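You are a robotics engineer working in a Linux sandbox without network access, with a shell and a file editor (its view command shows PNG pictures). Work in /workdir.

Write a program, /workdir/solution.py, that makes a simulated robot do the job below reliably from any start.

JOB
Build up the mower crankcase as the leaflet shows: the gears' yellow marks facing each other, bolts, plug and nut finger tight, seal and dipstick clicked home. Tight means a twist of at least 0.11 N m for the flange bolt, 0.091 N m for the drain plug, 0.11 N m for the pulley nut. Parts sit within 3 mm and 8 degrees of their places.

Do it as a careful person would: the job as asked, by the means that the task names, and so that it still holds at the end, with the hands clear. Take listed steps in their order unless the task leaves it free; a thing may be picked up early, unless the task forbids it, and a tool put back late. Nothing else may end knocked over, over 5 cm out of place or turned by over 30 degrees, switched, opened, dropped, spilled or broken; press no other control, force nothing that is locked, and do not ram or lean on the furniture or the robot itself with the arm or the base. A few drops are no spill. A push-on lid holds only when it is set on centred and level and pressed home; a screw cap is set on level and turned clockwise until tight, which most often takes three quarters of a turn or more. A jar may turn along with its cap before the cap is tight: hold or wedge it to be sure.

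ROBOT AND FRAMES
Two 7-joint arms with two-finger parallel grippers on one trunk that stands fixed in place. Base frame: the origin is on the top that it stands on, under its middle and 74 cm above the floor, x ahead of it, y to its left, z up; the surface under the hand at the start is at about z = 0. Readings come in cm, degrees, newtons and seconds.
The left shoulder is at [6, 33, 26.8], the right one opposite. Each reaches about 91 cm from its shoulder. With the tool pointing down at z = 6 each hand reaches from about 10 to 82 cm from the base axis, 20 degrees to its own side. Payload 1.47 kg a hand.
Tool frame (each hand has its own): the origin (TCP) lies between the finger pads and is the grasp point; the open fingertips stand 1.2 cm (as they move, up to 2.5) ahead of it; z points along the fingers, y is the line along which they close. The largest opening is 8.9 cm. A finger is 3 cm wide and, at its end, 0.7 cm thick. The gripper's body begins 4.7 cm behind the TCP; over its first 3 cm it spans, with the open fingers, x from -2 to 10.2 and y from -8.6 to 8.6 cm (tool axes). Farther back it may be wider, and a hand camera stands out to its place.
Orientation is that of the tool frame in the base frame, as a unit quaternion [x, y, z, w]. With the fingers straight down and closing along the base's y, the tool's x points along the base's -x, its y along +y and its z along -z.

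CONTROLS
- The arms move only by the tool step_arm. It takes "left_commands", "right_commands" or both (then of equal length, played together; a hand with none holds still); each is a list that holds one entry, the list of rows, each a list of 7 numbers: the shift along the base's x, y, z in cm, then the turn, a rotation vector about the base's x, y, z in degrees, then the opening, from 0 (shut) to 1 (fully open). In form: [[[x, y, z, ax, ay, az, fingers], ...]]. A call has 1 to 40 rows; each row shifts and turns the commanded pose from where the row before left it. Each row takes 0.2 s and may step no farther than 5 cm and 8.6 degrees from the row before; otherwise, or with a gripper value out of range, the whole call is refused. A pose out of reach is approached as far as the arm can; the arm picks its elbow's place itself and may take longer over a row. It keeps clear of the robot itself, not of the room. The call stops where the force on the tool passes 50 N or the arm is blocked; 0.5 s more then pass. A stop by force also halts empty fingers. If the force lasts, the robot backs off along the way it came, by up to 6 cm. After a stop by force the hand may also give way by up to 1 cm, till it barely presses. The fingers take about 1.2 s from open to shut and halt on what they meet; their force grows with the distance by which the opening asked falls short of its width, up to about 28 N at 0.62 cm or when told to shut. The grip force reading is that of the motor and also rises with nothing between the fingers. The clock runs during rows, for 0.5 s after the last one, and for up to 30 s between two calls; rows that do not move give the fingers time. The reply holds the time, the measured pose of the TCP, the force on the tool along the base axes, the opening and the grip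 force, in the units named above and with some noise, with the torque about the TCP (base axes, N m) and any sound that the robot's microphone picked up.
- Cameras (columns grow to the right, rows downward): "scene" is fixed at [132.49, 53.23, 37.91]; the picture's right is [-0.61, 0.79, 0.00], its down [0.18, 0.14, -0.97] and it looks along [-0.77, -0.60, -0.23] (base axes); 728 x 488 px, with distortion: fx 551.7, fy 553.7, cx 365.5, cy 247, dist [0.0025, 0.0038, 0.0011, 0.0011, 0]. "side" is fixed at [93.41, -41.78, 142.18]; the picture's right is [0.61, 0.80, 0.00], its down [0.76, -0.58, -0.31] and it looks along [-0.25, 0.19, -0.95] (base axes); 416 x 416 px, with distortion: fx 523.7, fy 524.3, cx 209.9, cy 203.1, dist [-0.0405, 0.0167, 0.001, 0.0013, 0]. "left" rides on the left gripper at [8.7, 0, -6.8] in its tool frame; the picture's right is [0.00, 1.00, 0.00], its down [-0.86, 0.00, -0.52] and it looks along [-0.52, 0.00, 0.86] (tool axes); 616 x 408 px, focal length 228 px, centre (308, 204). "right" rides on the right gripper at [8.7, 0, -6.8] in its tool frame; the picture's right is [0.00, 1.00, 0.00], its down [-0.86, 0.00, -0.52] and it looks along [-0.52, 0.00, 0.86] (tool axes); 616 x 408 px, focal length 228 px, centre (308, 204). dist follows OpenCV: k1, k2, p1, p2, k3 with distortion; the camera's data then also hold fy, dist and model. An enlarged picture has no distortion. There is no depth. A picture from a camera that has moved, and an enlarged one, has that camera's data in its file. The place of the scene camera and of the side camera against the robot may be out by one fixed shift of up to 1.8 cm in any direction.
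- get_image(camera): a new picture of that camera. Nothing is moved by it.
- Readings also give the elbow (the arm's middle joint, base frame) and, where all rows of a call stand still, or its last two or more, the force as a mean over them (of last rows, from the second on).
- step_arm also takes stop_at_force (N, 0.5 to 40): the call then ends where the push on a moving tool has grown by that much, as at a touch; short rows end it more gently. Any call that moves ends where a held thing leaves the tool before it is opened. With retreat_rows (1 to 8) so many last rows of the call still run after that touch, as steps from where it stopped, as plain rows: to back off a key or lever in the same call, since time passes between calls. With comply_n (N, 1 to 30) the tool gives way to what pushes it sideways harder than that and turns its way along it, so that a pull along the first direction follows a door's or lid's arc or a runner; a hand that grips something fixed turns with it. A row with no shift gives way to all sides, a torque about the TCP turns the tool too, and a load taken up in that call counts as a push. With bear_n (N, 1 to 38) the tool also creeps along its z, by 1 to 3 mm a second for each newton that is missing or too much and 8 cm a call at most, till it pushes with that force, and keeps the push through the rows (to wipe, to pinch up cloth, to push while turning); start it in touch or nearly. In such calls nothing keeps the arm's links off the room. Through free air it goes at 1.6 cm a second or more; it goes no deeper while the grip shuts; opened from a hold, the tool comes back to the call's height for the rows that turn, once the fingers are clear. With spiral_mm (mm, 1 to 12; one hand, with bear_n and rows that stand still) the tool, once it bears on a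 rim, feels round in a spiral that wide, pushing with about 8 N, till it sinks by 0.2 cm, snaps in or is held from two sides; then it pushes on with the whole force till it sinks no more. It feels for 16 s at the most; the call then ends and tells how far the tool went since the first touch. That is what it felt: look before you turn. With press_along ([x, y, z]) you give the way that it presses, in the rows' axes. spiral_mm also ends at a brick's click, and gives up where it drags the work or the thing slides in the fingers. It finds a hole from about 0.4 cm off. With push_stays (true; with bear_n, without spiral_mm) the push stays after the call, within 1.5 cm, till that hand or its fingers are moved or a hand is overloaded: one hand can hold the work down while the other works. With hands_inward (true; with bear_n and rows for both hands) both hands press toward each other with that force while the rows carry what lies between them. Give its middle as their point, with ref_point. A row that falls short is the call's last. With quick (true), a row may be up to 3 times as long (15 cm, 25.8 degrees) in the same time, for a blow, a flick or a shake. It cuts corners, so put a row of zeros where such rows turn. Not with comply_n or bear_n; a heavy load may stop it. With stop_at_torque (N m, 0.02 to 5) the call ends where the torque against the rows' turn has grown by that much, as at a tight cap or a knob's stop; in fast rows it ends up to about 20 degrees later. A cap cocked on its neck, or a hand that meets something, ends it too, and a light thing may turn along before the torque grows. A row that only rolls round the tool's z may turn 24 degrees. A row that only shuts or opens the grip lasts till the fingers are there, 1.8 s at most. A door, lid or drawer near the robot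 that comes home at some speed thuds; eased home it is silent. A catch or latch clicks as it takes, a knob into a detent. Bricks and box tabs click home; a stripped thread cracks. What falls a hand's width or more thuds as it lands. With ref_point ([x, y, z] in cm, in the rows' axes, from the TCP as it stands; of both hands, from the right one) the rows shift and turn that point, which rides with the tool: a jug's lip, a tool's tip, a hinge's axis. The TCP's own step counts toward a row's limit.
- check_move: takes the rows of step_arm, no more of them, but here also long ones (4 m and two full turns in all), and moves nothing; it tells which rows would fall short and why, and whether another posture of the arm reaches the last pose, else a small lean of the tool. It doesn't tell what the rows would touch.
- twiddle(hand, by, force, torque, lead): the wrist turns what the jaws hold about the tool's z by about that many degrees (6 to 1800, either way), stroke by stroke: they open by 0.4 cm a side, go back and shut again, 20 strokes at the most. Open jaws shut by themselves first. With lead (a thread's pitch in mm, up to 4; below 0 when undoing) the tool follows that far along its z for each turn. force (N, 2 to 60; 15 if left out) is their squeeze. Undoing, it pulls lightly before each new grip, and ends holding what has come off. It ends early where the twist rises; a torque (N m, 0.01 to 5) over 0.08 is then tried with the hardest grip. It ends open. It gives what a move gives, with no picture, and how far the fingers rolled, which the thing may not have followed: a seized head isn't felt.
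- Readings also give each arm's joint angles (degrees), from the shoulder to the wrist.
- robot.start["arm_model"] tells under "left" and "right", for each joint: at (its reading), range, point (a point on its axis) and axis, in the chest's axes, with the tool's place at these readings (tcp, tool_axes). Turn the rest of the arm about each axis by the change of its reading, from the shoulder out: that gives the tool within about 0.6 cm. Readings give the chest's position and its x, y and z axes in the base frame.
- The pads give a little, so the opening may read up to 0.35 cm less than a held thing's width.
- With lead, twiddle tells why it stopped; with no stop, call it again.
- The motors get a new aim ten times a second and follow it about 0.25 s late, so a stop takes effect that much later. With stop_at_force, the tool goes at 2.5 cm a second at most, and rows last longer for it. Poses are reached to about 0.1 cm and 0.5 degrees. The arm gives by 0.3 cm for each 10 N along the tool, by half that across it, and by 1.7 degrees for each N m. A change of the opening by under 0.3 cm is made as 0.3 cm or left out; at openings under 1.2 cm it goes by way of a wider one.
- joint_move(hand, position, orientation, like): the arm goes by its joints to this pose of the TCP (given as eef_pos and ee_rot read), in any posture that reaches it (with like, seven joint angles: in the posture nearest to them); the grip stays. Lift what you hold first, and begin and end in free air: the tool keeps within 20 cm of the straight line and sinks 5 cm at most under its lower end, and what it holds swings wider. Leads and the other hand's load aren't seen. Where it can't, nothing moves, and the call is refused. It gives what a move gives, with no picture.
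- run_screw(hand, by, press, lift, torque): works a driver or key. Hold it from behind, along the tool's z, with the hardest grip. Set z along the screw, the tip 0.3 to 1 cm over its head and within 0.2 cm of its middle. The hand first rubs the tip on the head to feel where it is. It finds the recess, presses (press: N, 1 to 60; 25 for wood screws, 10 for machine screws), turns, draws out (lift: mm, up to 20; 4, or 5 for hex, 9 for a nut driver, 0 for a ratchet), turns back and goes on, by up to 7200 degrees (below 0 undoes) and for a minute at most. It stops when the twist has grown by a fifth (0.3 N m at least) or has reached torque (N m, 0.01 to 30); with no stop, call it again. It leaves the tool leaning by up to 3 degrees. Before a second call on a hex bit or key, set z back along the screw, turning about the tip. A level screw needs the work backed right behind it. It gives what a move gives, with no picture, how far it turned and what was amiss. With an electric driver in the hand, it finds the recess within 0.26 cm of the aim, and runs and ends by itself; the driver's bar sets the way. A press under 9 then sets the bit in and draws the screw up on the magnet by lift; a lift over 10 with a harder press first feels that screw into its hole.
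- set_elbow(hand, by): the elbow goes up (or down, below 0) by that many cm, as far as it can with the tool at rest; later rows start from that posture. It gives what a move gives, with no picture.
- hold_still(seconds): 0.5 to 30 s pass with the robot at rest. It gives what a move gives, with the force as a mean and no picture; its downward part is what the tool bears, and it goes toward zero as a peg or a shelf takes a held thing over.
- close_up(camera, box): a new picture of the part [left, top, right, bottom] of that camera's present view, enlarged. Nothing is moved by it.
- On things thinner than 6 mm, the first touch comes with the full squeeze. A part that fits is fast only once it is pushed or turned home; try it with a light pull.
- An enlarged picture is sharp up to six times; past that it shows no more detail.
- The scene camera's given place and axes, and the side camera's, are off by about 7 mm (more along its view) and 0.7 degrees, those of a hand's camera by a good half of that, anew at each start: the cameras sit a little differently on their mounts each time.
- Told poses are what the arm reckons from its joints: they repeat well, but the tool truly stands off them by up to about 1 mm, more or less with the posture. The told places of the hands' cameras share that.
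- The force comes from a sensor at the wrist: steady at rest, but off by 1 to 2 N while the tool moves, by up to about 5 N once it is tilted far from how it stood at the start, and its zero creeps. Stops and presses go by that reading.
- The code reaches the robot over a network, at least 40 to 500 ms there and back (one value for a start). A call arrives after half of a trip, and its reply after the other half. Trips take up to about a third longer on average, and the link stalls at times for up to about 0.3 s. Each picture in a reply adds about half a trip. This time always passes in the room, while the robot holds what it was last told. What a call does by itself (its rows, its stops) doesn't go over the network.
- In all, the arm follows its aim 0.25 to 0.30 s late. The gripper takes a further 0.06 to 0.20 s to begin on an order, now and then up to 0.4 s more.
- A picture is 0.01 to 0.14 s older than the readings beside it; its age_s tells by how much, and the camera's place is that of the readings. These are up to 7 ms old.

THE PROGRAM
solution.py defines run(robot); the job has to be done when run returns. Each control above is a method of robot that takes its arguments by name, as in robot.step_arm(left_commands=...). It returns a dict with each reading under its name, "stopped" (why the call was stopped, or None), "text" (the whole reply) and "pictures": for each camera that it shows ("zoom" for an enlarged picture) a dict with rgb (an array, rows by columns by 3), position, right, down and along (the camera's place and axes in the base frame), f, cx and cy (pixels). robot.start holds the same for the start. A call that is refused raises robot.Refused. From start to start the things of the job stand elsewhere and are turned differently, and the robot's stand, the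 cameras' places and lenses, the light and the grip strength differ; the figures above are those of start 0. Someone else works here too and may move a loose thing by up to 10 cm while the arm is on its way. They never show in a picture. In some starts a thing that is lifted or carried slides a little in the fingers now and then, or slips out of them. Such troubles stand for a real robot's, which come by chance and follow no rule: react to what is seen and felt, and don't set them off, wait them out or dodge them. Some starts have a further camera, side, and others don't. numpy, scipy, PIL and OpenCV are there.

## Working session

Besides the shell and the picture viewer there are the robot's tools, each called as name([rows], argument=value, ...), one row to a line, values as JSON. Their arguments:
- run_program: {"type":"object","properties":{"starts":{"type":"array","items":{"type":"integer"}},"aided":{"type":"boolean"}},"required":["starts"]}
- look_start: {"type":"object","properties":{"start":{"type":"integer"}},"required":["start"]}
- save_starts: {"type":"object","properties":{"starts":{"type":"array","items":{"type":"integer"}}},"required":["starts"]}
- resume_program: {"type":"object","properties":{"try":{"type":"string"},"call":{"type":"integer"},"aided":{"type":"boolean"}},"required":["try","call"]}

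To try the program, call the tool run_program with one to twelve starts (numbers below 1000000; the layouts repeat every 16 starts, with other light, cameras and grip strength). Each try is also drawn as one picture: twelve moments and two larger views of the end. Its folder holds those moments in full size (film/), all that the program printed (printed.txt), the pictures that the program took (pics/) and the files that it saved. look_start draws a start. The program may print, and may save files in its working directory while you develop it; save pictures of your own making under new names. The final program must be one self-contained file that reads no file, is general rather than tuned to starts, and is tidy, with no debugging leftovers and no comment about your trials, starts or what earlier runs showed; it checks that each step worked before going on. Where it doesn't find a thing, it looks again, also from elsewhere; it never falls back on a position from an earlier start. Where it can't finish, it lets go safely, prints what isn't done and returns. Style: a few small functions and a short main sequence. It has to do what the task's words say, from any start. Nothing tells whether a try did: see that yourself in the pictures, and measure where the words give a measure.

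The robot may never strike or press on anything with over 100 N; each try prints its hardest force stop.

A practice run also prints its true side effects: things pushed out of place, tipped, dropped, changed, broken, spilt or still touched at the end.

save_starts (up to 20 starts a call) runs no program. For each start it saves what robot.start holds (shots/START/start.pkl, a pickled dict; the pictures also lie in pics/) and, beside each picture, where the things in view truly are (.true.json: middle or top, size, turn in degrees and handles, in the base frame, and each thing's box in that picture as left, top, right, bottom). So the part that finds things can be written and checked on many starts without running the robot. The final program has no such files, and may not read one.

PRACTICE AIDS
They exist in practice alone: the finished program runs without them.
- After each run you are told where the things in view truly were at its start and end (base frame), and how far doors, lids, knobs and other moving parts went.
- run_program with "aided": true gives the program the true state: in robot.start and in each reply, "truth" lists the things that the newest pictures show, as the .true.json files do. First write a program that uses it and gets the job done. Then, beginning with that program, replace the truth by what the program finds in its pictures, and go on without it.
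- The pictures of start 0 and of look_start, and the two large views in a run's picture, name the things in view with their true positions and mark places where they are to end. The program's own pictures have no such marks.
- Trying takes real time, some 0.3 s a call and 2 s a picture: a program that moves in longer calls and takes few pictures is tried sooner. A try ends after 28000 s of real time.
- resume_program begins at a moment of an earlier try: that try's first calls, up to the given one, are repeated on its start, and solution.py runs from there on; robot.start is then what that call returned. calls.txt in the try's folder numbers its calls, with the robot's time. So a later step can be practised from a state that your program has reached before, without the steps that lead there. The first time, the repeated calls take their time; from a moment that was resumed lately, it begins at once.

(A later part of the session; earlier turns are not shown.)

```bash
cd /workdir && cat src/e_*.py src/f_*.py
```

```text
# ---------------------------------------------------------------- hands and the room they need

FULL_GAP = 8.88


class Failure(Exception):
    """A step did not work; the message tells what was seen or felt."""


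class OutOfSight(Failure):
    """No camera can be brought to see a place."""


def fingertip(gap):
    """How far the fingertips stand ahead of the TCP at this opening."""
    return 5.5 * np.sqrt(1 - ((gap - 1.79) / 11) ** 2) - 3.0


def skin(x, y, z, spacing):
    """Points on the faces of the box with these ranges."""
    axes = [np.linspace(low, high, int(np.ceil(abs(high - low) / spacing)) + 1) for low, high in (x, y, z)]
    grid = np.stack(np.meshgrid(*axes, indexing='ij'), -1)
    outer = np.ones(grid.shape[:3], bool)
    outer[1:-1, 1:-1, 1:-1] = False
    return grid[outer]


PAD = np.vstack([skin((-1.25, 1.25), (0, 0.7), (-0.3, 0), 0.3), skin((-1.55, 1.55), (0, 0.7), (-3.9, -0.3), 0.35)])
FINGER = [PAD, skin((-0.9, 0.9), (0.7, 1.15), (-3.9, -0.9), 0.5), skin((-1.5, 1.5), (0.1, 1.7), (-5.2, -3.9), 0.6),
          skin((-1.5, 1.5), (0.1, 3.4), (-6.0, -5.2), 0.7), skin((-1.0, 1.0), (0.1, 4.4), (-8.0, -6.0), 0.8)]
BODY = np.vstack([skin((-2.3, 3.6), (-5.3, 5.3), (-8, -4.6), 0.8), skin((-6, 5), (-5.3, 5.3), (-28, -7.8), 1.5),
                  skin((7.5, 12), (-2.6, 2.6), (-11, -5.8), 1.0)])


def fingers(gap):
    """The pieces of both fingers, as points in the tool's frame."""
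    return [(piece + [0, gap / 2, fingertip(gap)]) * [1, side, 1] for side in (1, -1) for piece in FINGER]


def gripper(*gaps):
    return np.vstack([BODY, *(piece for gap in gaps for piece in fingers(gap))])


class Relief:
    """Height of whatever stands at each spot round the case."""
    CELL, CORNER = 0.1, np.array([-45, -75])

    def __init__(self, case):
        self.to_case = inv(case)
        x, y = np.mgrid[:800, :1500] * self.CELL + self.CORNER[:, None, None]
        self.height = np.clip((LEAFLET_FRONT + 1 - case[0, 3] - x) * 2.5, 0, 30) * (np.abs(y + case[1, 3]) < 28)
        self.height = self.height.astype('f4')
        for box in FITTINGS + CASE_BOXES[2:3]:
            self.add(box_corners(*box))
        self.add(rounded_box(5.42, 8.77, 2.87, RIM))
        self.add(rounded_box(4.7, 8.05, 2.15, 6.0), replace=True)
        self.add(box_corners(-3, CRANK[1], 2, 0.7, 7.0))
        for centre, steps in [*[(hole, [(1.1, RIM)]) for hole in BOLT_HOLES + DOWEL_HOLES],
                              (CRANK, [(3.2, 7.0), *CRANK_STEPS]), (GOVERNOR_PIN, [(0.8, 7.6), (0.3, 10.25)])]:
            for radius, top in steps:
                self.add(ring(radius, top, *centre))

    def add(self, points, replace=False):
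        """Raises the convex hull of the points (in the case's frame) to the highest of them."""
        cells = np.int32((points[:, 1::-1] - self.CORNER[::-1]) / self.CELL + 0.5)
        (left, top), (right, bottom) = cells.min(0).clip(0), cells.max(0).clip(0) + 1
        height = self.height[top:bottom, left:right]
        inside = cv2.fillConvexPoly(np.zeros(height.shape, 'u1'), cv2.convexHull(cells - np.int32([left, top])), 1) > 0
        height[inside] = np.maximum(height[inside] * (not replace), points[:, 2].max())

    def with_parts(self, things):
        """A copy in which these things stand too."""
        relief = copy.copy(self)
        relief.height = self.height.copy()
        for thing in things:
            for piece in thing.part.pieces:
                relief.add(carry(self.to_case @ thing.pose, piece))
        return relief

    def above(self, points):
        """How high each of the points (in the base frame) is above what stands there."""
        x, y, z = np.moveaxis(carry(self.to_case, points) - [*self.CORNER, 0], -1, 0)
        return z - self.height[np.int32(x / self.CELL + 0.5).clip(0, 799), np.int32(y / self.CELL + 0.5).clip(0, 1499)]

    def clearance(self, pose, points):
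        return self.above(carry(pose, points)).min()

    def leeway(self, pose, points):
        """How far, up to 0.8, the points at this pose may stray sideways and stay clear; below 0 if they touch."""
        free = -1
        for reach in (0, 0.1, 0.2, 0.35, 0.55, 0.8):
            if min(self.clearance(shift(*reach * way) @ pose, points) for way in (X, Y, -X, -Y)) < 0.05:
                break
            free = reach
        return free

    def hidden(self, thing, eye):
        """The share of the thing's upper half that cannot be seen from eye."""
        tops = thing.points[thing.points[:, 2] > thing.middle[2]][::3]
        return (self.above(np.linspace(tops, eye[None], 60)[3:]) < 0).any(0).mean()

    def grown(self, margin):
        relief = copy.copy(self)
        relief.height = cv2.dilate(self.height, np.ones((2 * round(margin / self.CELL) + 1,) * 2))
        return relief


def downward(position, yaw, pitch=0.0):
    """Tool pose with the fingers down; at yaw 0 the camera is on the robot's side."""
    return shift(*position) @ turn(Z, yaw) @ turn(Y, 180 + pitch)


def strides(start, goal, pace):
    """Equal rows, of pace cm at most, that lead from one pose to the other."""
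    step = offset(start, goal)
    count = int(max(norm(step[:3]) / pace, norm(step[3:]) / 8)) + 1
    return [step / count] * count


class Hand:
    """One arm with its gripper and camera."""

    def __init__(self, robot, name, readings):
        self.robot, self.name, self.readings = robot, name, readings
        self.side = 1 if name == 'left' else -1
        self.model = {key: np.array(value) for key, value in robot.start['arm_model'][name].items()}
        self.aim, self.opening = self.pose, FULL_GAP
        self.camera, self.case, self.wood = CAMERA, None, None
        self.load, self.source, self.snapped = None, None, False

    @property
    def pose(self):
        return frame(self.reading('eef_pos'), Rotation.from_quat(self.reading('ee_rot')).as_matrix())

    @property
    def gap(self):
        return float(self.reading('finger_gap'))

    @property
    def held(self):
        """The pose of the held part."""
        return self.pose @ self.load.pose

    def reading(self, key):
        return np.array(self.readings[f'{self.name}_{key}'])

    def call(self, control, **arguments):
        reply = getattr(self.robot, control)(**arguments)
        self.readings.update(reply)
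        self.snapped |= 'snap' in reply['text']
        if self.load and 'left the tool' in (reply['stopped'] or ''):
            name, self.load, self.aim = self.load.part.name, None, self.pose
            raise Failure(f'the {name} slipped out of the fingers')
        return reply

    def forward(self, joints):
        """The tool's pose, and a point and the axis of each joint, at these joint angles."""
        chain, points, axes = shift(*self.robot.start['chest position']), [], []
        for point, axis, angle in zip(self.model['point'], self.model['axis'], joints - self.model['at']):
            points.append(carry(chain, point))
            axes.append(chain[:3, :3] @ axis)
            spin = turn(unit(axis), angle)
            chain = chain @ shift(*(point - spin[:3, :3] @ point)) @ spin
        return chain @ frame(self.model['tcp'], self.model['tool_axes'].T), np.array(points), np.array(axes)

    def joints_for(self, pose):
        """Joint angles that reach the pose with the elbow high and off the leaflet, or None."""
        bearing = heading(pose[:2, 3] - 20 * pose[:2, 2] - self.model['point'][0, :2])
        joints = np.array([-self.side * bearing, 20, 0, 85, 0, 75, 0])
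        joints[6] = self.side * wrap(heading(self.forward(joints)[0][:3, 1]) - heading(pose[:3, 1])) * -1
        for _ in range(25):
            reached, points, axes = self.forward(joints)
            error = offset(reached, pose) * [1, 1, 1, 0.35, 0.35, 0.35]
            if np.abs(error).max() < 0.03:
                joints[6] = wrap(joints[6])
                fits = joints[1] < (58.5 if joints[0] > -8 else 75) and joints[3] > 28 and abs(joints[6]) < 168
                return joints if fits and -90 < joints[5] < 170 and abs(joints[4]) < 165 else None
            slopes = np.vstack([np.cross(axes, reached[:3, 3] - points).T, 20 * axes.T]) * [1, 1, 0, 1, 1, 1, 1]
            step = np.degrees(slopes.T @ np.linalg.solve(slopes @ slopes.T + np.eye(6), error))
            joints = joints + step / max(1, np.abs(step).max() / 25)
        return None

    def points(self):
        """The gripper and what it holds, as points in the tool's frame."""
        return np.vstack([gripper(self.gap), *([self.load.points] if self.load else [])])

    def rows(self, rows, **options):
        """Plays rows of shifts and turns; tells why the call stopped, if it did."""
        for first in range(0, len(rows), 40):
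            commands = [[*map(float, row), float(self.opening / FULL_GAP)] for row in rows[first:first + 40]]
            stopped = self.call('step_arm', **{f'{self.name}_commands': [commands]}, **options)['stopped']
            if stopped or 'bear_n' in options:
                self.aim = self.pose
                return stopped
            for row in commands:
                self.aim = nudge(self.aim, row[:6])
        return None

    def move(self, goal, pace=4.0, rest=1, **options):
        """Straight to the goal, pace cm a row; tells why the call stopped, if it did."""
        return self.rows(strides(self.aim, goal, pace) + [np.zeros(6)] * rest, **options)

    def go(self, goal, pace=4.0, rest=1):
        stopped = self.move(goal, pace, rest)
        if 'left the tool' in (stopped or ''):
            stopped = self.move(goal, pace, rest)
        if stopped:
            raise Failure(f'the {self.name} arm stopped: {stopped}')

    def feel(self, goal, pace=0.45, force=6):
        """Slowly to the goal or to the first touch; tells how far from the goal it ended."""
        self.aim = self.pose
        self.move(goal, pace, stop_at_force=force)
        return norm(offset(self.pose, goal)[:3])

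    def sink(self, distance, force=6):
        """Straight down by this far, or until it pushes with this force."""
        self.feel(shift(z=-distance) @ self.pose, 0.2, force)

    def rise(self, distance, pace=1.5):
        self.go(shift(z=distance) @ self.aim, pace, rest=0)

    def grip(self, opening):
        self.opening = float(np.clip(opening, 0, FULL_GAP))
        self.rows([np.zeros(6)])

    def back_off(self, distance):
        self.go(self.aim @ shift(z=-distance), 1.5, rest=0)

    def swing(self, goal, joints):
        """To the goal by the joints or, where that is refused, straight."""
        quaternion = Rotation.from_matrix(goal[:3, :3]).as_quat()
        try:
            stopped = self.call('joint_move', hand=self.name, position=goal[:3, 3].tolist(),
                                orientation=quaternion.tolist(), like=joints.tolist())['stopped']
            self.aim = self.pose if stopped else goal
        except self.robot.Refused:
            stopped = self.move(goal, rest=0)
        if stopped:
            raise Failure(f'the {self.name} arm stopped: {stopped}')

    def travel(self, goal, relief):
        """To the goal through free air: up as far as needed, across, and down."""
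        points, now, relief = self.points(), self.aim, relief.grown(0.8)
        ends = [(now, self.reading('joint angles')), (goal, self.joints_for(goal))]
        for level in np.arange(min(now[2, 3], goal[2, 3]), 45, 2.0) if ends[1][1] is not None else ():
            for k, pose in enumerate((now, goal)):
                raised = shift(z=max(level - pose[2, 3], 0)) @ pose
                joints = self.joints_for(raised)
                ends[k] = ends[k] if joints is None else (raised, joints)
            (start, first), (end, last) = ends
            sweep = np.abs(last - first).max()
            postures = np.linspace(first, last, int(sweep / 110) + 2)
            stops = [start, *(self.forward(joints)[0] for joints in postures[1:-1]), end]
            arcs = (self.forward(joints)[0] for joints in np.linspace(first, last, 40))
            chords = (nudge(a, share * offset(a, b))
                      for a, b in zip(stops, stops[1:]) for share in np.linspace(0, 1, 20))
            if all(relief.clearance(pose, points) > 1.0 for pose in itertools.chain(arcs, chords)):
                if start[2, 3] > now[2, 3] + 0.05:
                    self.go(start, rest=0)
                for stop, joints in zip(stops[1:], postures[1:]):
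                    self.swing(stop, joints) if sweep > 20 else self.go(stop, rest=0)
                return self.go(goal)
        raise Failure(f'the {self.name} arm finds no free way')

    def look(self, points=None, margin=0.6):
        """A picture from this hand, enlarged round the points (base frame) if any are given."""
        pose = self.pose @ self.camera
        if points is None:
            view = View(self.call('get_image', camera=self.name)['pictures'][self.name], pose)
        else:
            whole = self.robot.start['pictures'][self.name]
            local, size = carry(inv(pose), points), np.array(whole['rgb'].shape[1::-1])
            pixels = [whole['cx'], whole['cy']] + whole['f'] * local[:, :2] / local[:, 2:].clip(1)
            half = np.maximum(np.ptp(pixels, axis=0) / 2 + margin * whole['f'] / local[:, 2].min(), size / 12)
            middle = np.clip((pixels.min(0) + pixels.max(0)) / 2, size / 12, size * 11 / 12)
            box = np.int32(np.clip([middle - half, middle + half], 0, size)).ravel().tolist()
            view = View(self.call('close_up', camera=self.name, box=box)['pictures']['zoom'], pose)
        for piece in fingers(self.gap):
            view.blind |= view.silhouette(carry(self.pose, piece), 2)
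        view.wood = self.wood
        return view


# ---------------------------------------------------------------- the bench

class Bench:
    """Both hands, the case, the parts that lie about and those that are built in."""

    def __init__(self, robot):
        readings = dict(robot.start)
        self.hands = [Hand(robot, name, readings) for name in ('left', 'right')]
        self.case, self.loose, self.built = shift(50), [], []
        self.ground, self.strays = Relief(self.case), itertools.cycle((0, -3, 1.5))

    def relief(self, without=None):
        return self.ground.with_parts(thing for thing in self.loose + self.built if thing is not without)

    def other(self, hand):
        return self.hands[hand is self.hands[0]]

    def park(self, hand):
        if hand.aim[1, 3] * hand.side < 47 or hand.aim[2, 3] < 25:
            hand.travel(downward((44, 48 * hand.side, 30), 180), self.relief())

    def bring(self, hand, goal):
        """Takes the hand to the goal after the other one has made room."""
        self.park(self.other(hand))
        hand.travel(goal, self.relief())

    def sight(self, hand, place):
        """The case's pose as it shows round this place from where the hand now stands."""
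        top = ([Thing(Part('case', '', CASE, pieces=[CASE.marks[:, :3]]), self.case)]
               + [thing for thing in self.built if thing.part in (GASKET, COVER)])[-1]
        near = carry(top.pose, top.part.shape.marks[:, :3])
        view = hand.look(near[np.argsort(norm((near - place)[:, :2]))[:len(near) // 3]], 0.3)
        if hand.load:
            view.blind |= view.silhouette(carry(hand.pose, hand.load.points), 3)
        expected = hand.case @ inv(self.case) @ top.pose
        seen, score = fit(top.part.shape, expected, [view], (.1, .1, .02, 0, 0, .1), shift(*place))
        return seen @ inv(expected) @ hand.case if score > 0.4 else hand.case

    def get_bearings(self):
        """Finds the case and, on it, how each camera really sits on its hand."""
        for hand in self.hands:
            self.bring(hand, downward((44, 5 * hand.side, 32), 180, 15))
            view = hand.look(box_corners(50, 0, 12, 24, 0) + RIM * Z)
            case = scan(CASE, [shift(50) @ turn(Z, yaw) for yaw in range(-12, 13, 3)], view, 16, 0.3)[0]
            views = [(hand.pose, view)]
            for place, yaw in (((0, 0, 24), 90), ((0, 0, 24), 270), ((-3, 20 * hand.side, 28), 180)):
                self.bring(hand, downward(carry(case, place), yaw))
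                views.append((hand.pose, hand.look(carry(case, CASE.marks[:, :3]), 1.5)))
            hand.camera, hand.case, error = calibrate(views, case)
            if error > 1.5:
                raise Failure('the crankcase was not found')
            self.case, self.ground = hand.case, Relief(hand.case)

    def survey(self):
        """Looks the whole board over, each time from other places, and notes where the loose parts lie."""
        views, board = [], carry(self.case, np.mgrid[-15:16, -40:41, 1:2].reshape(3, -1).T)
        stray = next(self.strays)
        for hand in sorted(self.hands, key=lambda hand: abs(hand.aim[1, 3])):
            tiles = []
            for x, y in ((11, 11), (-8, 11), (-8, 35), (10, 35)):
                middle = carry(self.case, (x + stray, (y + stray) * hand.side, 0))
                self.bring(hand, downward(middle + (-7, 0, 32), 180, 15))
                tiles.append(hand.look(box_corners(*middle[:2], 12, 15, 0), 0))
            wood = [view.sample(tints(view), view.project(board[view.shows(board)])[None])[0] for view in tiles]
            for view in tiles:
                view.wood = hand.wood = np.median(np.vstack(wood), 0)
            views += tiles
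        wanted = [part for part in KIT if sum(thing.part is part for thing in self.built) < part.count]
        self.loose = inventory(views, self.case, wanted)

    def viewpoints(self, thing):
        """A hand and two poses for it, from which its camera sees the thing from above and aslant."""
        relief, around, open_hand = self.relief(), self.relief(thing), gripper(FULL_GAP)
        for height, hiding in itertools.product(np.arange(6, 25, 2) + 1.5 * thing.part.radius, (0.1, 0.4)):
            for hand in sorted(self.hands, key=lambda hand: -hand.side * thing.middle[1]):
                now = heading(-hand.aim[:3, 0])
                for yaw in sorted(range(0, 360, 30), key=lambda yaw: abs(wrap(yaw - now))):
                    aslant = downward(thing.middle + height * Z, yaw)
                    poses = [aslant @ turn(Y, 10) @ shift(-8), aslant]
                    if all(relief.clearance(pose, open_hand) > 2 and strain(hand, pose) < np.inf
                           and around.hidden(thing, (pose @ hand.camera)[:3, 3]) < hiding for pose in poses):
                        return hand, poses
        raise OutOfSight(f'no hand gets near the {thing.part.name}')

    def regard(self, thing, margin):
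        """Two close views of the thing, and the hand that took them."""
        hand, poses = self.viewpoints(thing)
        views = []
        for pose in poses:
            self.bring(hand, pose)
            views.append(hand.look(thing.points, margin))
        return hand, views

    def inspect(self, thing):
        """Replaces a loose thing by what a close look from two sides shows there, if anything."""
        try:
            hand, views = self.regard(thing, 2.5)
        except OutOfSight:
            return None
        finally:
            self.loose.remove(thing)
        masks = free_colours(views[0], self.case, [other for other in self.loose if other.part not in SMALL])
        seen = [found for part in (SMALL if thing.vague else [thing.part])
                for found in candidates(part, views, masks[part.colour], hand.case, thing.pose)]
        seen = [found for found in seen if norm((found.middle - thing.middle)[:2]) < 2.5 and found.score > 0.33]
        if seen:
            best = max(seen, key=lambda found: found.score - 0.03 * norm((found.middle - thing.middle)[:2]))
            self.loose = [other for other in self.loose if not other.same(best)] + [best]
            return best
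        return None

    def find(self, part):
        """A loose part of this kind, freshly seen, with its neighbours known."""
        for _ in range(3):
            while True:
                likely = [thing for thing in self.loose if (part in SMALL if thing.vague else thing.part is part)]
                if not likely:
                    break
                found = self.inspect(max(likely, key=lambda thing: thing.score))
                if found and found.part is part:
                    for other in [other for other in self.loose if other.vague and other.gap_to(found) < 2.5]:
                        if other in self.loose:
                            self.inspect(other)
                    return min((thing for thing in self.loose if thing.part is part and not thing.vague),
                               key=lambda thing: norm(thing.middle - found.middle))
            self.survey()
        raise Failure(f'the {part.name} is nowhere to be seen')
```

```bash
cd /workdir && cat src/g_*.py src/h_*.py src/i_*.py
```

```text
# ---------------------------------------------------------------- grasps

class Grasp:
    """Where the tool stands in a part's frame, the width that it closes on, and how poor a hold that is."""

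    def __init__(self, tool, width, cost=0.0):
        self.tool, self.width, self.cost = tool, width, cost


ROUND, FLATS = range(0, 360, 15), range(0, 360, 60)
# From above: the width, the lowest and the highest place for the fingertips, and the tool's yaws.
HANDLES = {
    CRANK_GEAR: (2.9, 1.1, 1.3, ROUND), CAMSHAFT: (1.4, 4.2, 4.8, ROUND), SPOOL: (1.24, 0.5, 1.0, ROUND),
    GOVERNOR_GEAR: (3.9, 0.25, 0.5, np.arange(0, 360, 22.5)), THRUST_WASHER: (3.4, -0.3, 0, ROUND),
    BEARING: (4.0, 0.6, 0.75, ROUND), DOWEL: (1.0, 1.5, 1.8, ROUND), COVER: (4.4, 2.0, 2.3, (0, 180)),
    BOLT: (1.3, 2.9, 3.05, FLATS), SEAL: (3.2, 0.4, 0.55, ROUND), DIPSTICK: (2.0, 4.5, 5.0, ROUND),
    PLUG: (1.6, 1.25, 1.5, FLATS), PULLEY: (5.4, 0.15, 1.3, ROUND), PULLEY_WASHER: (2.96, -0.2, 0, ROUND),
    NUT: (1.64, 0.3, 0.55, FLATS)}
# By the lower end, which leaves the top to the other hand: the width and how far up the pads may come.
STEMS = {BOLT: (0.76, 2.45), DOWEL: (1.0, 1.2), DIPSTICK: (0.4, 3.25), PLUG: (0.94, 0.78), SPOOL: (1.8, 0.7)}


def top_grasps(part):
    width, lowest, highest, yaws = HANDLES[part]
    for yaw, share in itertools.product(yaws, (0, 0.5, 1)):
        tips = lowest + share * (highest - lowest)
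        yield Grasp(downward((*(CRANK if part is COVER else (0, 0)), tips + fingertip(width)), yaw), width, 0.6 * share)


def stem_grasps(thing):
    """Grasps by the lower end of a part that lies on its side, with its top away from the camera, or on its head."""
    width, station = STEMS[thing.part]
    for flip in [np.eye(4)] + [thing.part.flip] * (thing.part is DOWEL):
        pose = thing.pose @ flip
        lean = tilt(pose)
        for yaw in ROUND if lean > 150 else ():
            yield Grasp(flip @ turn(Z, yaw) @ shift(z=station - fingertip(width)), width)
        for angle, roll, depth in itertools.product({max(lean, 72), 72, 81, 90, 100, 110}, (0, -10, 10, -22, 22),
                                                    (0.8, 0.6, 0.45, 0.3, 0.2)):
            margin = 1.55 + thing.part.radius * abs(np.tan(np.radians(angle - 90)))
            if abs(angle - lean) < 35 and angle < 115:
                tool = downward((0, 0, station), heading(-pose[2, :2]) + roll, -angle)
                yield Grasp(flip @ tool @ shift(margin, 0, depth - fingertip(width)), width,
                            0.01 * (abs(angle - 90) + abs(roll)) + 0.005 * abs(angle - lean) + 0.25 / depth)


def loose_grasps(thing):
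    """Any grasps from above on two spots that face each other, good enough to lay a part elsewhere."""
    along, points = heading(thing.pose[:3, 2]), thing.points
    lying = thing.part in STEMS and 45 < tilt(thing.pose) < 135
    yaws = range(0, 360, 15 if not lying else 90 if thing.part is DOWEL else 180)
    for yaw, roll, slide, depth in itertools.product(yaws, (0, -12, 12, -24, 24) if lying else (0,),
                                                     np.arange(-3, 3.1, 0.4), (0.7, 0.9, 1.1, 1.35, 1.7)):
        tool = downward(thing.middle, along + yaw) @ turn(X, roll * (yaw % 180 == 0)) @ turn(Y, roll * (yaw % 180 > 0))
        tool = tool @ shift(slide, 0, carry(inv(tool), points)[:, 2].min() + depth)
        local = carry(inv(tool), points)
        held = local[(np.abs(local[:, 0]) < 1.55) & (local[:, 2] < 0.35)]
        if len(held) < 10:
            continue
        one, other = (held[side * held[:, 1] > (side * held[:, 1]).max() - 0.04].mean(0) for side in (1, -1))
        (x, y, z), (dx, width, dz) = (one + other) / 2, one - other
        lever = norm(carry(inv(tool), thing.middle) - (x, y, z))
        if np.hypot(dx, dz) < 0.15 * width < 1.1 and abs(x) < 1.2 and z < -0.17 and lever < 1.8:
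            cost = 0.004 * abs(wrap(yaw, 180)) + 0.01 * abs(roll) + 0.2 * (abs(x) + lever) - 0.15 / z
            yield Grasp(inv(thing.pose) @ tool @ shift(0, y, -fingertip(width)), width, cost)


def strain(hand, pose):
    """How awkward it is for the arm to stand here and a little higher; infinite if it cannot."""
    joints = hand.joints_for(pose)
    if joints is None or hand.joints_for(shift(z=5) @ pose) is None:
        return np.inf
    sunk = max(joints[1] - 44 - 0.25 * max(joints[0], 20), 0) * (joints[0] > 0)
    return 0.02 * max(joints[1] - 45, 0) + 0.12 * sunk + 0.002 * abs(joints[6]) + 0.02 * max(abs(joints[6]) - 150, 0)


def pick_options(bench, thing, grasps, hands):
    """The grasps that have room round the thing, each with a hand and an opening, the best first."""
    relief, options = bench.relief(thing), []
    for grasp in grasps:
        pose = shift(z=0.2 * (thing.part.height < 0.35)) @ thing.pose @ grasp.tool
        for spare in (1.4, 0.9, 0.5):
            room = relief.leeway(pose, gripper(grasp.width + spare, grasp.width)) if tilt(pose) > 130 else -1
            if room >= 0:
                cost = grasp.cost + 0.12 / (min(room, spare / 2) + 0.04) + bench.setbacks(pose)
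                options.append((cost, grasp, grasp.width + spare))
    best = {}
    for cost, grasp, opening in sorted(options, key=lambda option: option[0]):
        best.setdefault(grasp, (cost, opening))
    options = [(cost + strain(hand, thing.pose @ grasp.tool), hand, grasp, opening)
               for grasp, (cost, opening) in itertools.islice(best.items(), 80) for hand in hands]
    return sorted((option for option in options if option[0] < np.inf), key=lambda option: option[0])


def placing(bench, hand, seat, grasp):
    """The best way for this hand to seat a part held so: its cost, the part's pose, and how far it has to drop."""
    relief, points, options = bench.relief().grown(0.1), gripper(grasp.width + 0.6, grasp.width), []
    for pose in seat.poses(hand.case):
        tool = pose @ grasp.tool
        drop = max(0.1 - relief.clearance(tool, points), 0)
        if drop < seat.drop:
            room = relief.leeway(shift(z=drop) @ tool, points)
            options.append((drop + 0.1 / (room + 0.1) + strain(hand, shift(z=drop) @ tool), pose, drop))
    return min(options, key=lambda option: option[0], default=(np.inf, None, 0))


# ---------------------------------------------------------------- picking, passing on, laying down

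def measure(hand):
    """Finds how the held part now lies in the fingers."""
    part, tool = hand.load.part, hand.pose
    view = hand.look(carry(tool, hand.load.points), 0.9)
    pose, pads = hand.held, tool @ shift(z=fingertip(hand.gap) - 0.4)
    if part.period == 60:
        pose = orient(part, fit(part.shape, pose, [view], (.1, .05, .15, 1, 3, 3), pads)[0], [view])
    near = fit(part.shape, pose, [view], (.08, .05, .15, 1.5, 3, 3), pads)
    far = fit(part.shape, pose, [view], (.25, .1, .5, 4, 10, 6), pads, searches=2)
    pose, score = far if far[1] > near[1] + 0.04 else near
    if score < 0.3:
        raise Failure(f'the {part.name} is not seen in the fingers')
    hand.load = Thing(part, inv(tool) @ (orient(part, pose, [view]) if part.flat else pose), score)


def close_on(hand, thing, width):
    """Shuts the fingers; the rubber seal is only pinched, so that it stays round."""
    hand.grip(width - 0.4 if thing.part is SEAL else 0)
    gap = hand.gap
    if not max(0.85 * width - 0.35, 0.08) < gap < 1.17 * width + 0.3:
        hand.grip(gap + 1)
        raise Failure(f'the fingers closed to {gap:.2f} cm on the {thing.part.name}')
    hand.load = Thing(thing.part, inv(hand.pose) @ thing.pose)


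def release(hand, spare=0.7):
    hand.load = None
    hand.grip(hand.gap + spare)


def confirm(hand, thing):
    """A last look at a thing that is about to be taken; it may have been moved."""
    view = hand.look(thing.points, 1.2)
    pose, score = fit(thing.part.shape, thing.pose, [view], (.12, .12, .03, .5, .5, 1.5))
    if score < 0.35 or norm(offset(thing.pose, pose)[:3]) > 0.5:
        raise Failure(f'the {thing.part.name} is not where it was seen')
    thing.pose = pose


def reach_for(hand, thing, grasp):
    if hand.feel(thing.pose @ grasp.tool) > 0.25:
        raise Failure(f'the fingers met something on the way to the {thing.part.name}')


def approach(bench, thing, hand, grasp, opening):
    hand.grip(opening)
    bench.bring(hand, thing.pose @ grasp.tool @ shift(z=-3.5))
    if bench.relief(thing).hidden(thing, (hand.pose @ hand.camera)[:3, 3]) < 0.35:
        confirm(hand, thing)
    reach_for(hand, thing, grasp)


def pick(bench, thing, hand, grasp, opening):
    approach(bench, thing, hand, grasp, opening)
    close_on(hand, thing, grasp.width)
    bench.loose.remove(thing)
    hand.go(shift(z=4) @ hand.aim, 0.8)


def taking(giver, part, outward):
    """The best grasp by the top, the camera outward, on a part that the giver holds by its stem."""
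    def cost(grasp):
        x, _, z = carry(inv(giver) @ part.pose @ grasp.tool, np.vstack(fingers(grasp.width)[::len(FINGER)])).T
        room = max(-1.55 - x[z < 2.6].max(initial=-9), z.min() - 2.5)
        return grasp.cost + 10 * max(0.25 - room, 0) - 5 * (part.pose @ grasp.tool)[:3, 0] @ outward
    return min(top_grasps(part.part), key=cost)


def meeting(bench, giver, taker):
    """Where to pass a part held by its stem, both hands leaning alike: the giver's pose and the taker's outside."""
    relief, lean = bench.relief().grown(1), (180 - tilt(giver.load.pose)) / 2
    outward = turn(X, taker.side * -lean)[:3, 1] * taker.side
    for y, z, x in itertools.product(np.array([20, 26, -20, -26]) * giver.side, (9, 12, 15, 18, 22, 27, 32), (0, -5, 5)):
        pose = shift(*carry(bench.case, (x, y, z))) @ turn(X, -giver.side * lean) @ downward((0, 0, 0), -90 * giver.side)
        part = Thing(giver.load.part, pose @ giver.load.pose)
        stand = part.pose @ taking(pose, part, outward).tool
        if all(relief.clearance(at, gripper(3)) > 2 and strain(hand, at) < 0.7
               for hand, at in ((giver, pose), (taker, stand), (taker, stand @ shift(z=-10)))):
            return pose, outward
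    raise Failure('the hands find no place to meet')


def pass_on(bench, giver):
    """The other hand takes the part by its top; gives that hand."""
    taker, part = bench.other(giver), giver.load.part
    if giver.load.pose[0, 2] > 0.5:
        giver.load.pose = giver.load.pose @ part.flip
    measure(giver)
    pose, outward = meeting(bench, giver, taker)
    bench.bring(giver, pose)
    thing = Thing(part, giver.held)
    grasp = taking(giver.pose, thing, outward)
    taker.grip(grasp.width + 2)
    taker.travel(thing.pose @ grasp.tool @ shift(z=-10), bench.relief())
    measure(giver)
    thing.pose = taker.case @ inv(giver.case) @ giver.held
    taker.go(thing.pose @ grasp.tool @ shift(z=-3), 2)
    view, pads = taker.look(thing.points, 1.2), taker.case @ inv(giver.case) @ giver.pose
    for piece in fingers(giver.gap)[::len(FINGER)]:
        view.blind |= view.silhouette(carry(pads, piece), 2) & ~view.silhouette(thing.points[-len(thing.points) // 2:])
    for spread in ((.15, .15, .15, 1, 3, 1), (.1, .1, .1, 2, 2, 2)):
        thing.pose = fit(part.shape, orient(part, thing.pose, [view]), [view], spread, frame(thing.middle, pads[:3, :3]))[0]
    grasp = taking(pads, thing, outward)
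    taker.go(thing.pose @ grasp.tool @ shift(z=-2), 1, rest=0)
    reach_for(taker, thing, grasp)
    close_on(taker, thing, grasp.width)
    release(giver, 1.8)
    giver.back_off(9)
    taker.back_off(3)
    return taker


def lay_down(bench, hand):
    """Lays the held part where both hands reach it: upright if it can stand, else with its top towards the robot."""
    part, relief, options = hand.load.part, bench.relief().grown(1), []
    for yaw, pitch in itertools.product(range(0, 360, 30), (0, -20, 20, -35, 35, -50, 50)):
        pose = downward((0, 0, 0), yaw, pitch) @ hand.load.pose
        lies = part in STEMS and (tilt(hand.load.pose) < 160 or part in (BOLT, DIPSTICK, PLUG))
        cost = abs(pitch) + 0.2 * abs(wrap(heading(pose[:3, 2]) - 180)) if lies else min(tilt(pose), 180 - tilt(pose))
        options.append((cost + 0.1 * abs(wrap(yaw - 180)), yaw, pitch))
    spots = [carry(bench.case, (x, y * side, 0))
             for x in np.arange(-10, 11, 2.5) for y in np.arange(17, 38, 2.5) for side in (1, -1)]
    for (_, yaw, pitch), spot in itertools.product(sorted(options), sorted(spots, key=lambda at: norm(at - 47 * X))):
        pose = downward(spot, yaw, pitch)
        pose = shift(z=BOARD + 0.03 - carry(pose, hand.points())[:, 2].min()) @ pose
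        thing = Thing(part, pose @ hand.load.pose)
        around = np.vstack([ring(share * (part.shape.size / 2 + 0.5), BOARD, *thing.middle[:2])[::10]
                            for share in (0.5, 1)])
        if (relief.clearance(pose, hand.points()) > 0 and abs(relief.above(around)).max() < 0.1
                and strain(hand, pose) < 0.8):
            bench.bring(hand, shift(z=2) @ pose)
            hand.feel(shift(z=-0.2) @ pose, 0.25)
            release(hand, 1.5)
            hand.rise(5)
            thing.vague = part in SMALL
            bench.loose.append(thing)
            return
    raise Failure(f'there is no room to lay the {part.name} down')


def fetch(bench, seat):
    """Picks a part for the seat; gives the hand that holds it by its top, or None if it had to be laid better first."""
    thing = bench.find(seat.part)
    if seat.part in (DOWEL, NUT) and tilt(thing.pose) > 90:
        thing.pose = thing.pose @ seat.part.flip
    if tilt(thing.pose) < 48:
        options = pick_options(bench, thing, top_grasps(seat.part), bench.hands)[:160 // len(seat.yaws)]
        costs = [cost + placing(bench, hand, seat, grasp)[0] for cost, hand, grasp, _ in options]
        if min(costs, default=np.inf) < np.inf:
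            _, hand, grasp, opening = options[np.argmin(costs)]
            pick(bench, thing, hand, grasp, opening)
            return hand
    elif seat.part in STEMS:
        givers = [bench.other(hand) for hand in bench.hands
                  if placing(bench, hand, seat, next(top_grasps(seat.part)))[0] < np.inf]
        for _, hand, grasp, opening in pick_options(bench, thing, stem_grasps(thing), givers):
            pick(bench, thing, hand, grasp, opening)
            return pass_on(bench, hand)
    for _, hand, grasp, opening in pick_options(bench, thing, loose_grasps(thing), bench.hands):
        pick(bench, thing, hand, grasp, opening)
        return lay_down(bench, hand)
    raise Failure(f'the fingers have no room at the {seat.part.name}')


# ---------------------------------------------------------------- the gasket, which may only be held by its faces

HOOK_PITCH, HOOK_GAP = 36, 1.0


def edge_grip(end, roll, pitch=0, gap=0.2):
    """The tool, in the gasket's frame, with its lower pad at the lower edge of an end band."""
    return (turn(Z, end) @ shift(y=-8.77) @ turn(X, -90 - pitch)
            @ shift(0, -gap / 2, 0.45 - fingertip(gap)) @ turn(Z, roll))


def take_gasket(bench, seat):
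    """Slides one finger under an end of the gasket that stands free, shuts on its faces and lifts it level."""
    thing, options = bench.find(GASKET), []
    relief = bench.relief(thing)
    for hand, end, roll in itertools.product(bench.hands, (0, 180), (0, 180)):
        hooked = thing.pose @ edge_grip(end, roll, HOOK_PITCH, HOOK_GAP)
        room = relief.leeway(shift(z=0.15) @ hooked, gripper(HOOK_GAP))
        cost = min(strain(hand, shift(z=1) @ pose @ edge_grip(end, roll)) for pose in seat.poses(hand.case))
        if room >= 0.2:
            options.append((cost + strain(hand, hooked) - room - 0.2 * hooked[0, 0], hand, end, roll))
    cost, hand, end, roll = min(options, key=lambda option: option[0], default=(np.inf, None, 0, 0))
    if cost == np.inf:
        raise Failure('no finger gets under the gasket')
    inward = (thing.pose @ turn(Z, end))[:3, 1] * [1, 1, 0]
    hand.grip(HOOK_GAP)
    bench.bring(hand, shift(*3 * Z - 1.5 * inward) @ thing.pose @ edge_grip(end, roll, HOOK_PITCH, HOOK_GAP))
    confirm(hand, thing)
    hooked = thing.pose @ edge_grip(end, roll, HOOK_PITCH, HOOK_GAP)
    hand.feel(shift(*0.4 * Z - 1.2 * inward) @ hooked)
    hand.feel(shift(*-0.2 * Z - 1.2 * inward) @ hooked, 0.1, 3)
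    higher = hand.pose[2, 3] + 0.07 - hooked[2, 3]
    hand.feel(shift(*higher * Z + (0.1 - 1.4 * higher) * inward) @ hooked, 0.3)
    hand.opening = 0
    hand.rows([np.r_[-0.07 * Z, 0, 0, 0]] * 3 + [np.zeros(6)] * 2)
    hand.go(shift(z=6) @ thing.pose @ edge_grip(end, roll), 0.4)
    if hand.gap < 0.08:
        raise Failure('the fingers missed the gasket')
    hand.load = Thing(GASKET, inv(edge_grip(end, roll)))
    bench.loose.remove(thing)
    return hand


def greenness(pose, view):
    """The share of the gasket's band that looks green if it lies at this pose."""
    band = carry(pose, dotted(rounded_box(5.06, 8.41, 2.5, 0.2), 0.3)[:, :3])
    return view.sample(np.float32(colours(view)['green']), view.project(band[view.shows(band)])[None]).mean()


def watch(hand, watcher):
    """Finds how the gasket lies in the fingers with the other hand's camera."""
    tool = watcher.case @ inv(hand.case) @ hand.pose
    view = watcher.look(carry(tool, hand.load.points), 1.5)
    fits = [fit(GASKET.shape, tool @ hand.load.pose, [view], (size, .05, size, 1, 6 * size, .5), tool, 2)
            for size in (0.15, 0.4, 0.8)]
    pose, score = max(fits, key=lambda found: found[1] + greenness(found[0], view))
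    if score < 0.35 or greenness(pose, view) < 0.6:
        raise Failure('the gasket is not seen in the fingers')
    hand.load = Thing(GASKET, inv(tool) @ pose, score)


def lay_gasket(bench, hand, seat):
    """Sets the gasket on the dowels, its far end on the rim, and draws the lower finger out."""
    watcher = bench.other(hand)
    pose = min(seat.poses(hand.case), key=lambda pose: strain(hand, shift(z=1) @ pose @ inv(hand.load.pose)))
    tool = pose @ inv(hand.load.pose)
    pose = shift(z=0.47) @ nudge(pose, np.r_[0, 0, 0, 2.5 * np.cross(Z, tool[:3, 2])])
    bench.bring(hand, shift(z=seat.top + 1.5 - RIM) @ tool)
    seat.served = True
    hand.feel(shift(z=1.6) @ pose @ inv(hand.load.pose))
    watcher.travel(downward(carry(bench.case, (-7, 0, 28)), 180, 15), bench.relief())
    for height in (1.3, 0):
        watch(hand, watcher)
        hand.feel(shift(z=height) @ pose @ inv(hand.load.pose), 0.15, 4)
    release(hand, 0.35)
    hand.back_off(4)
    bench.park(watcher)
```

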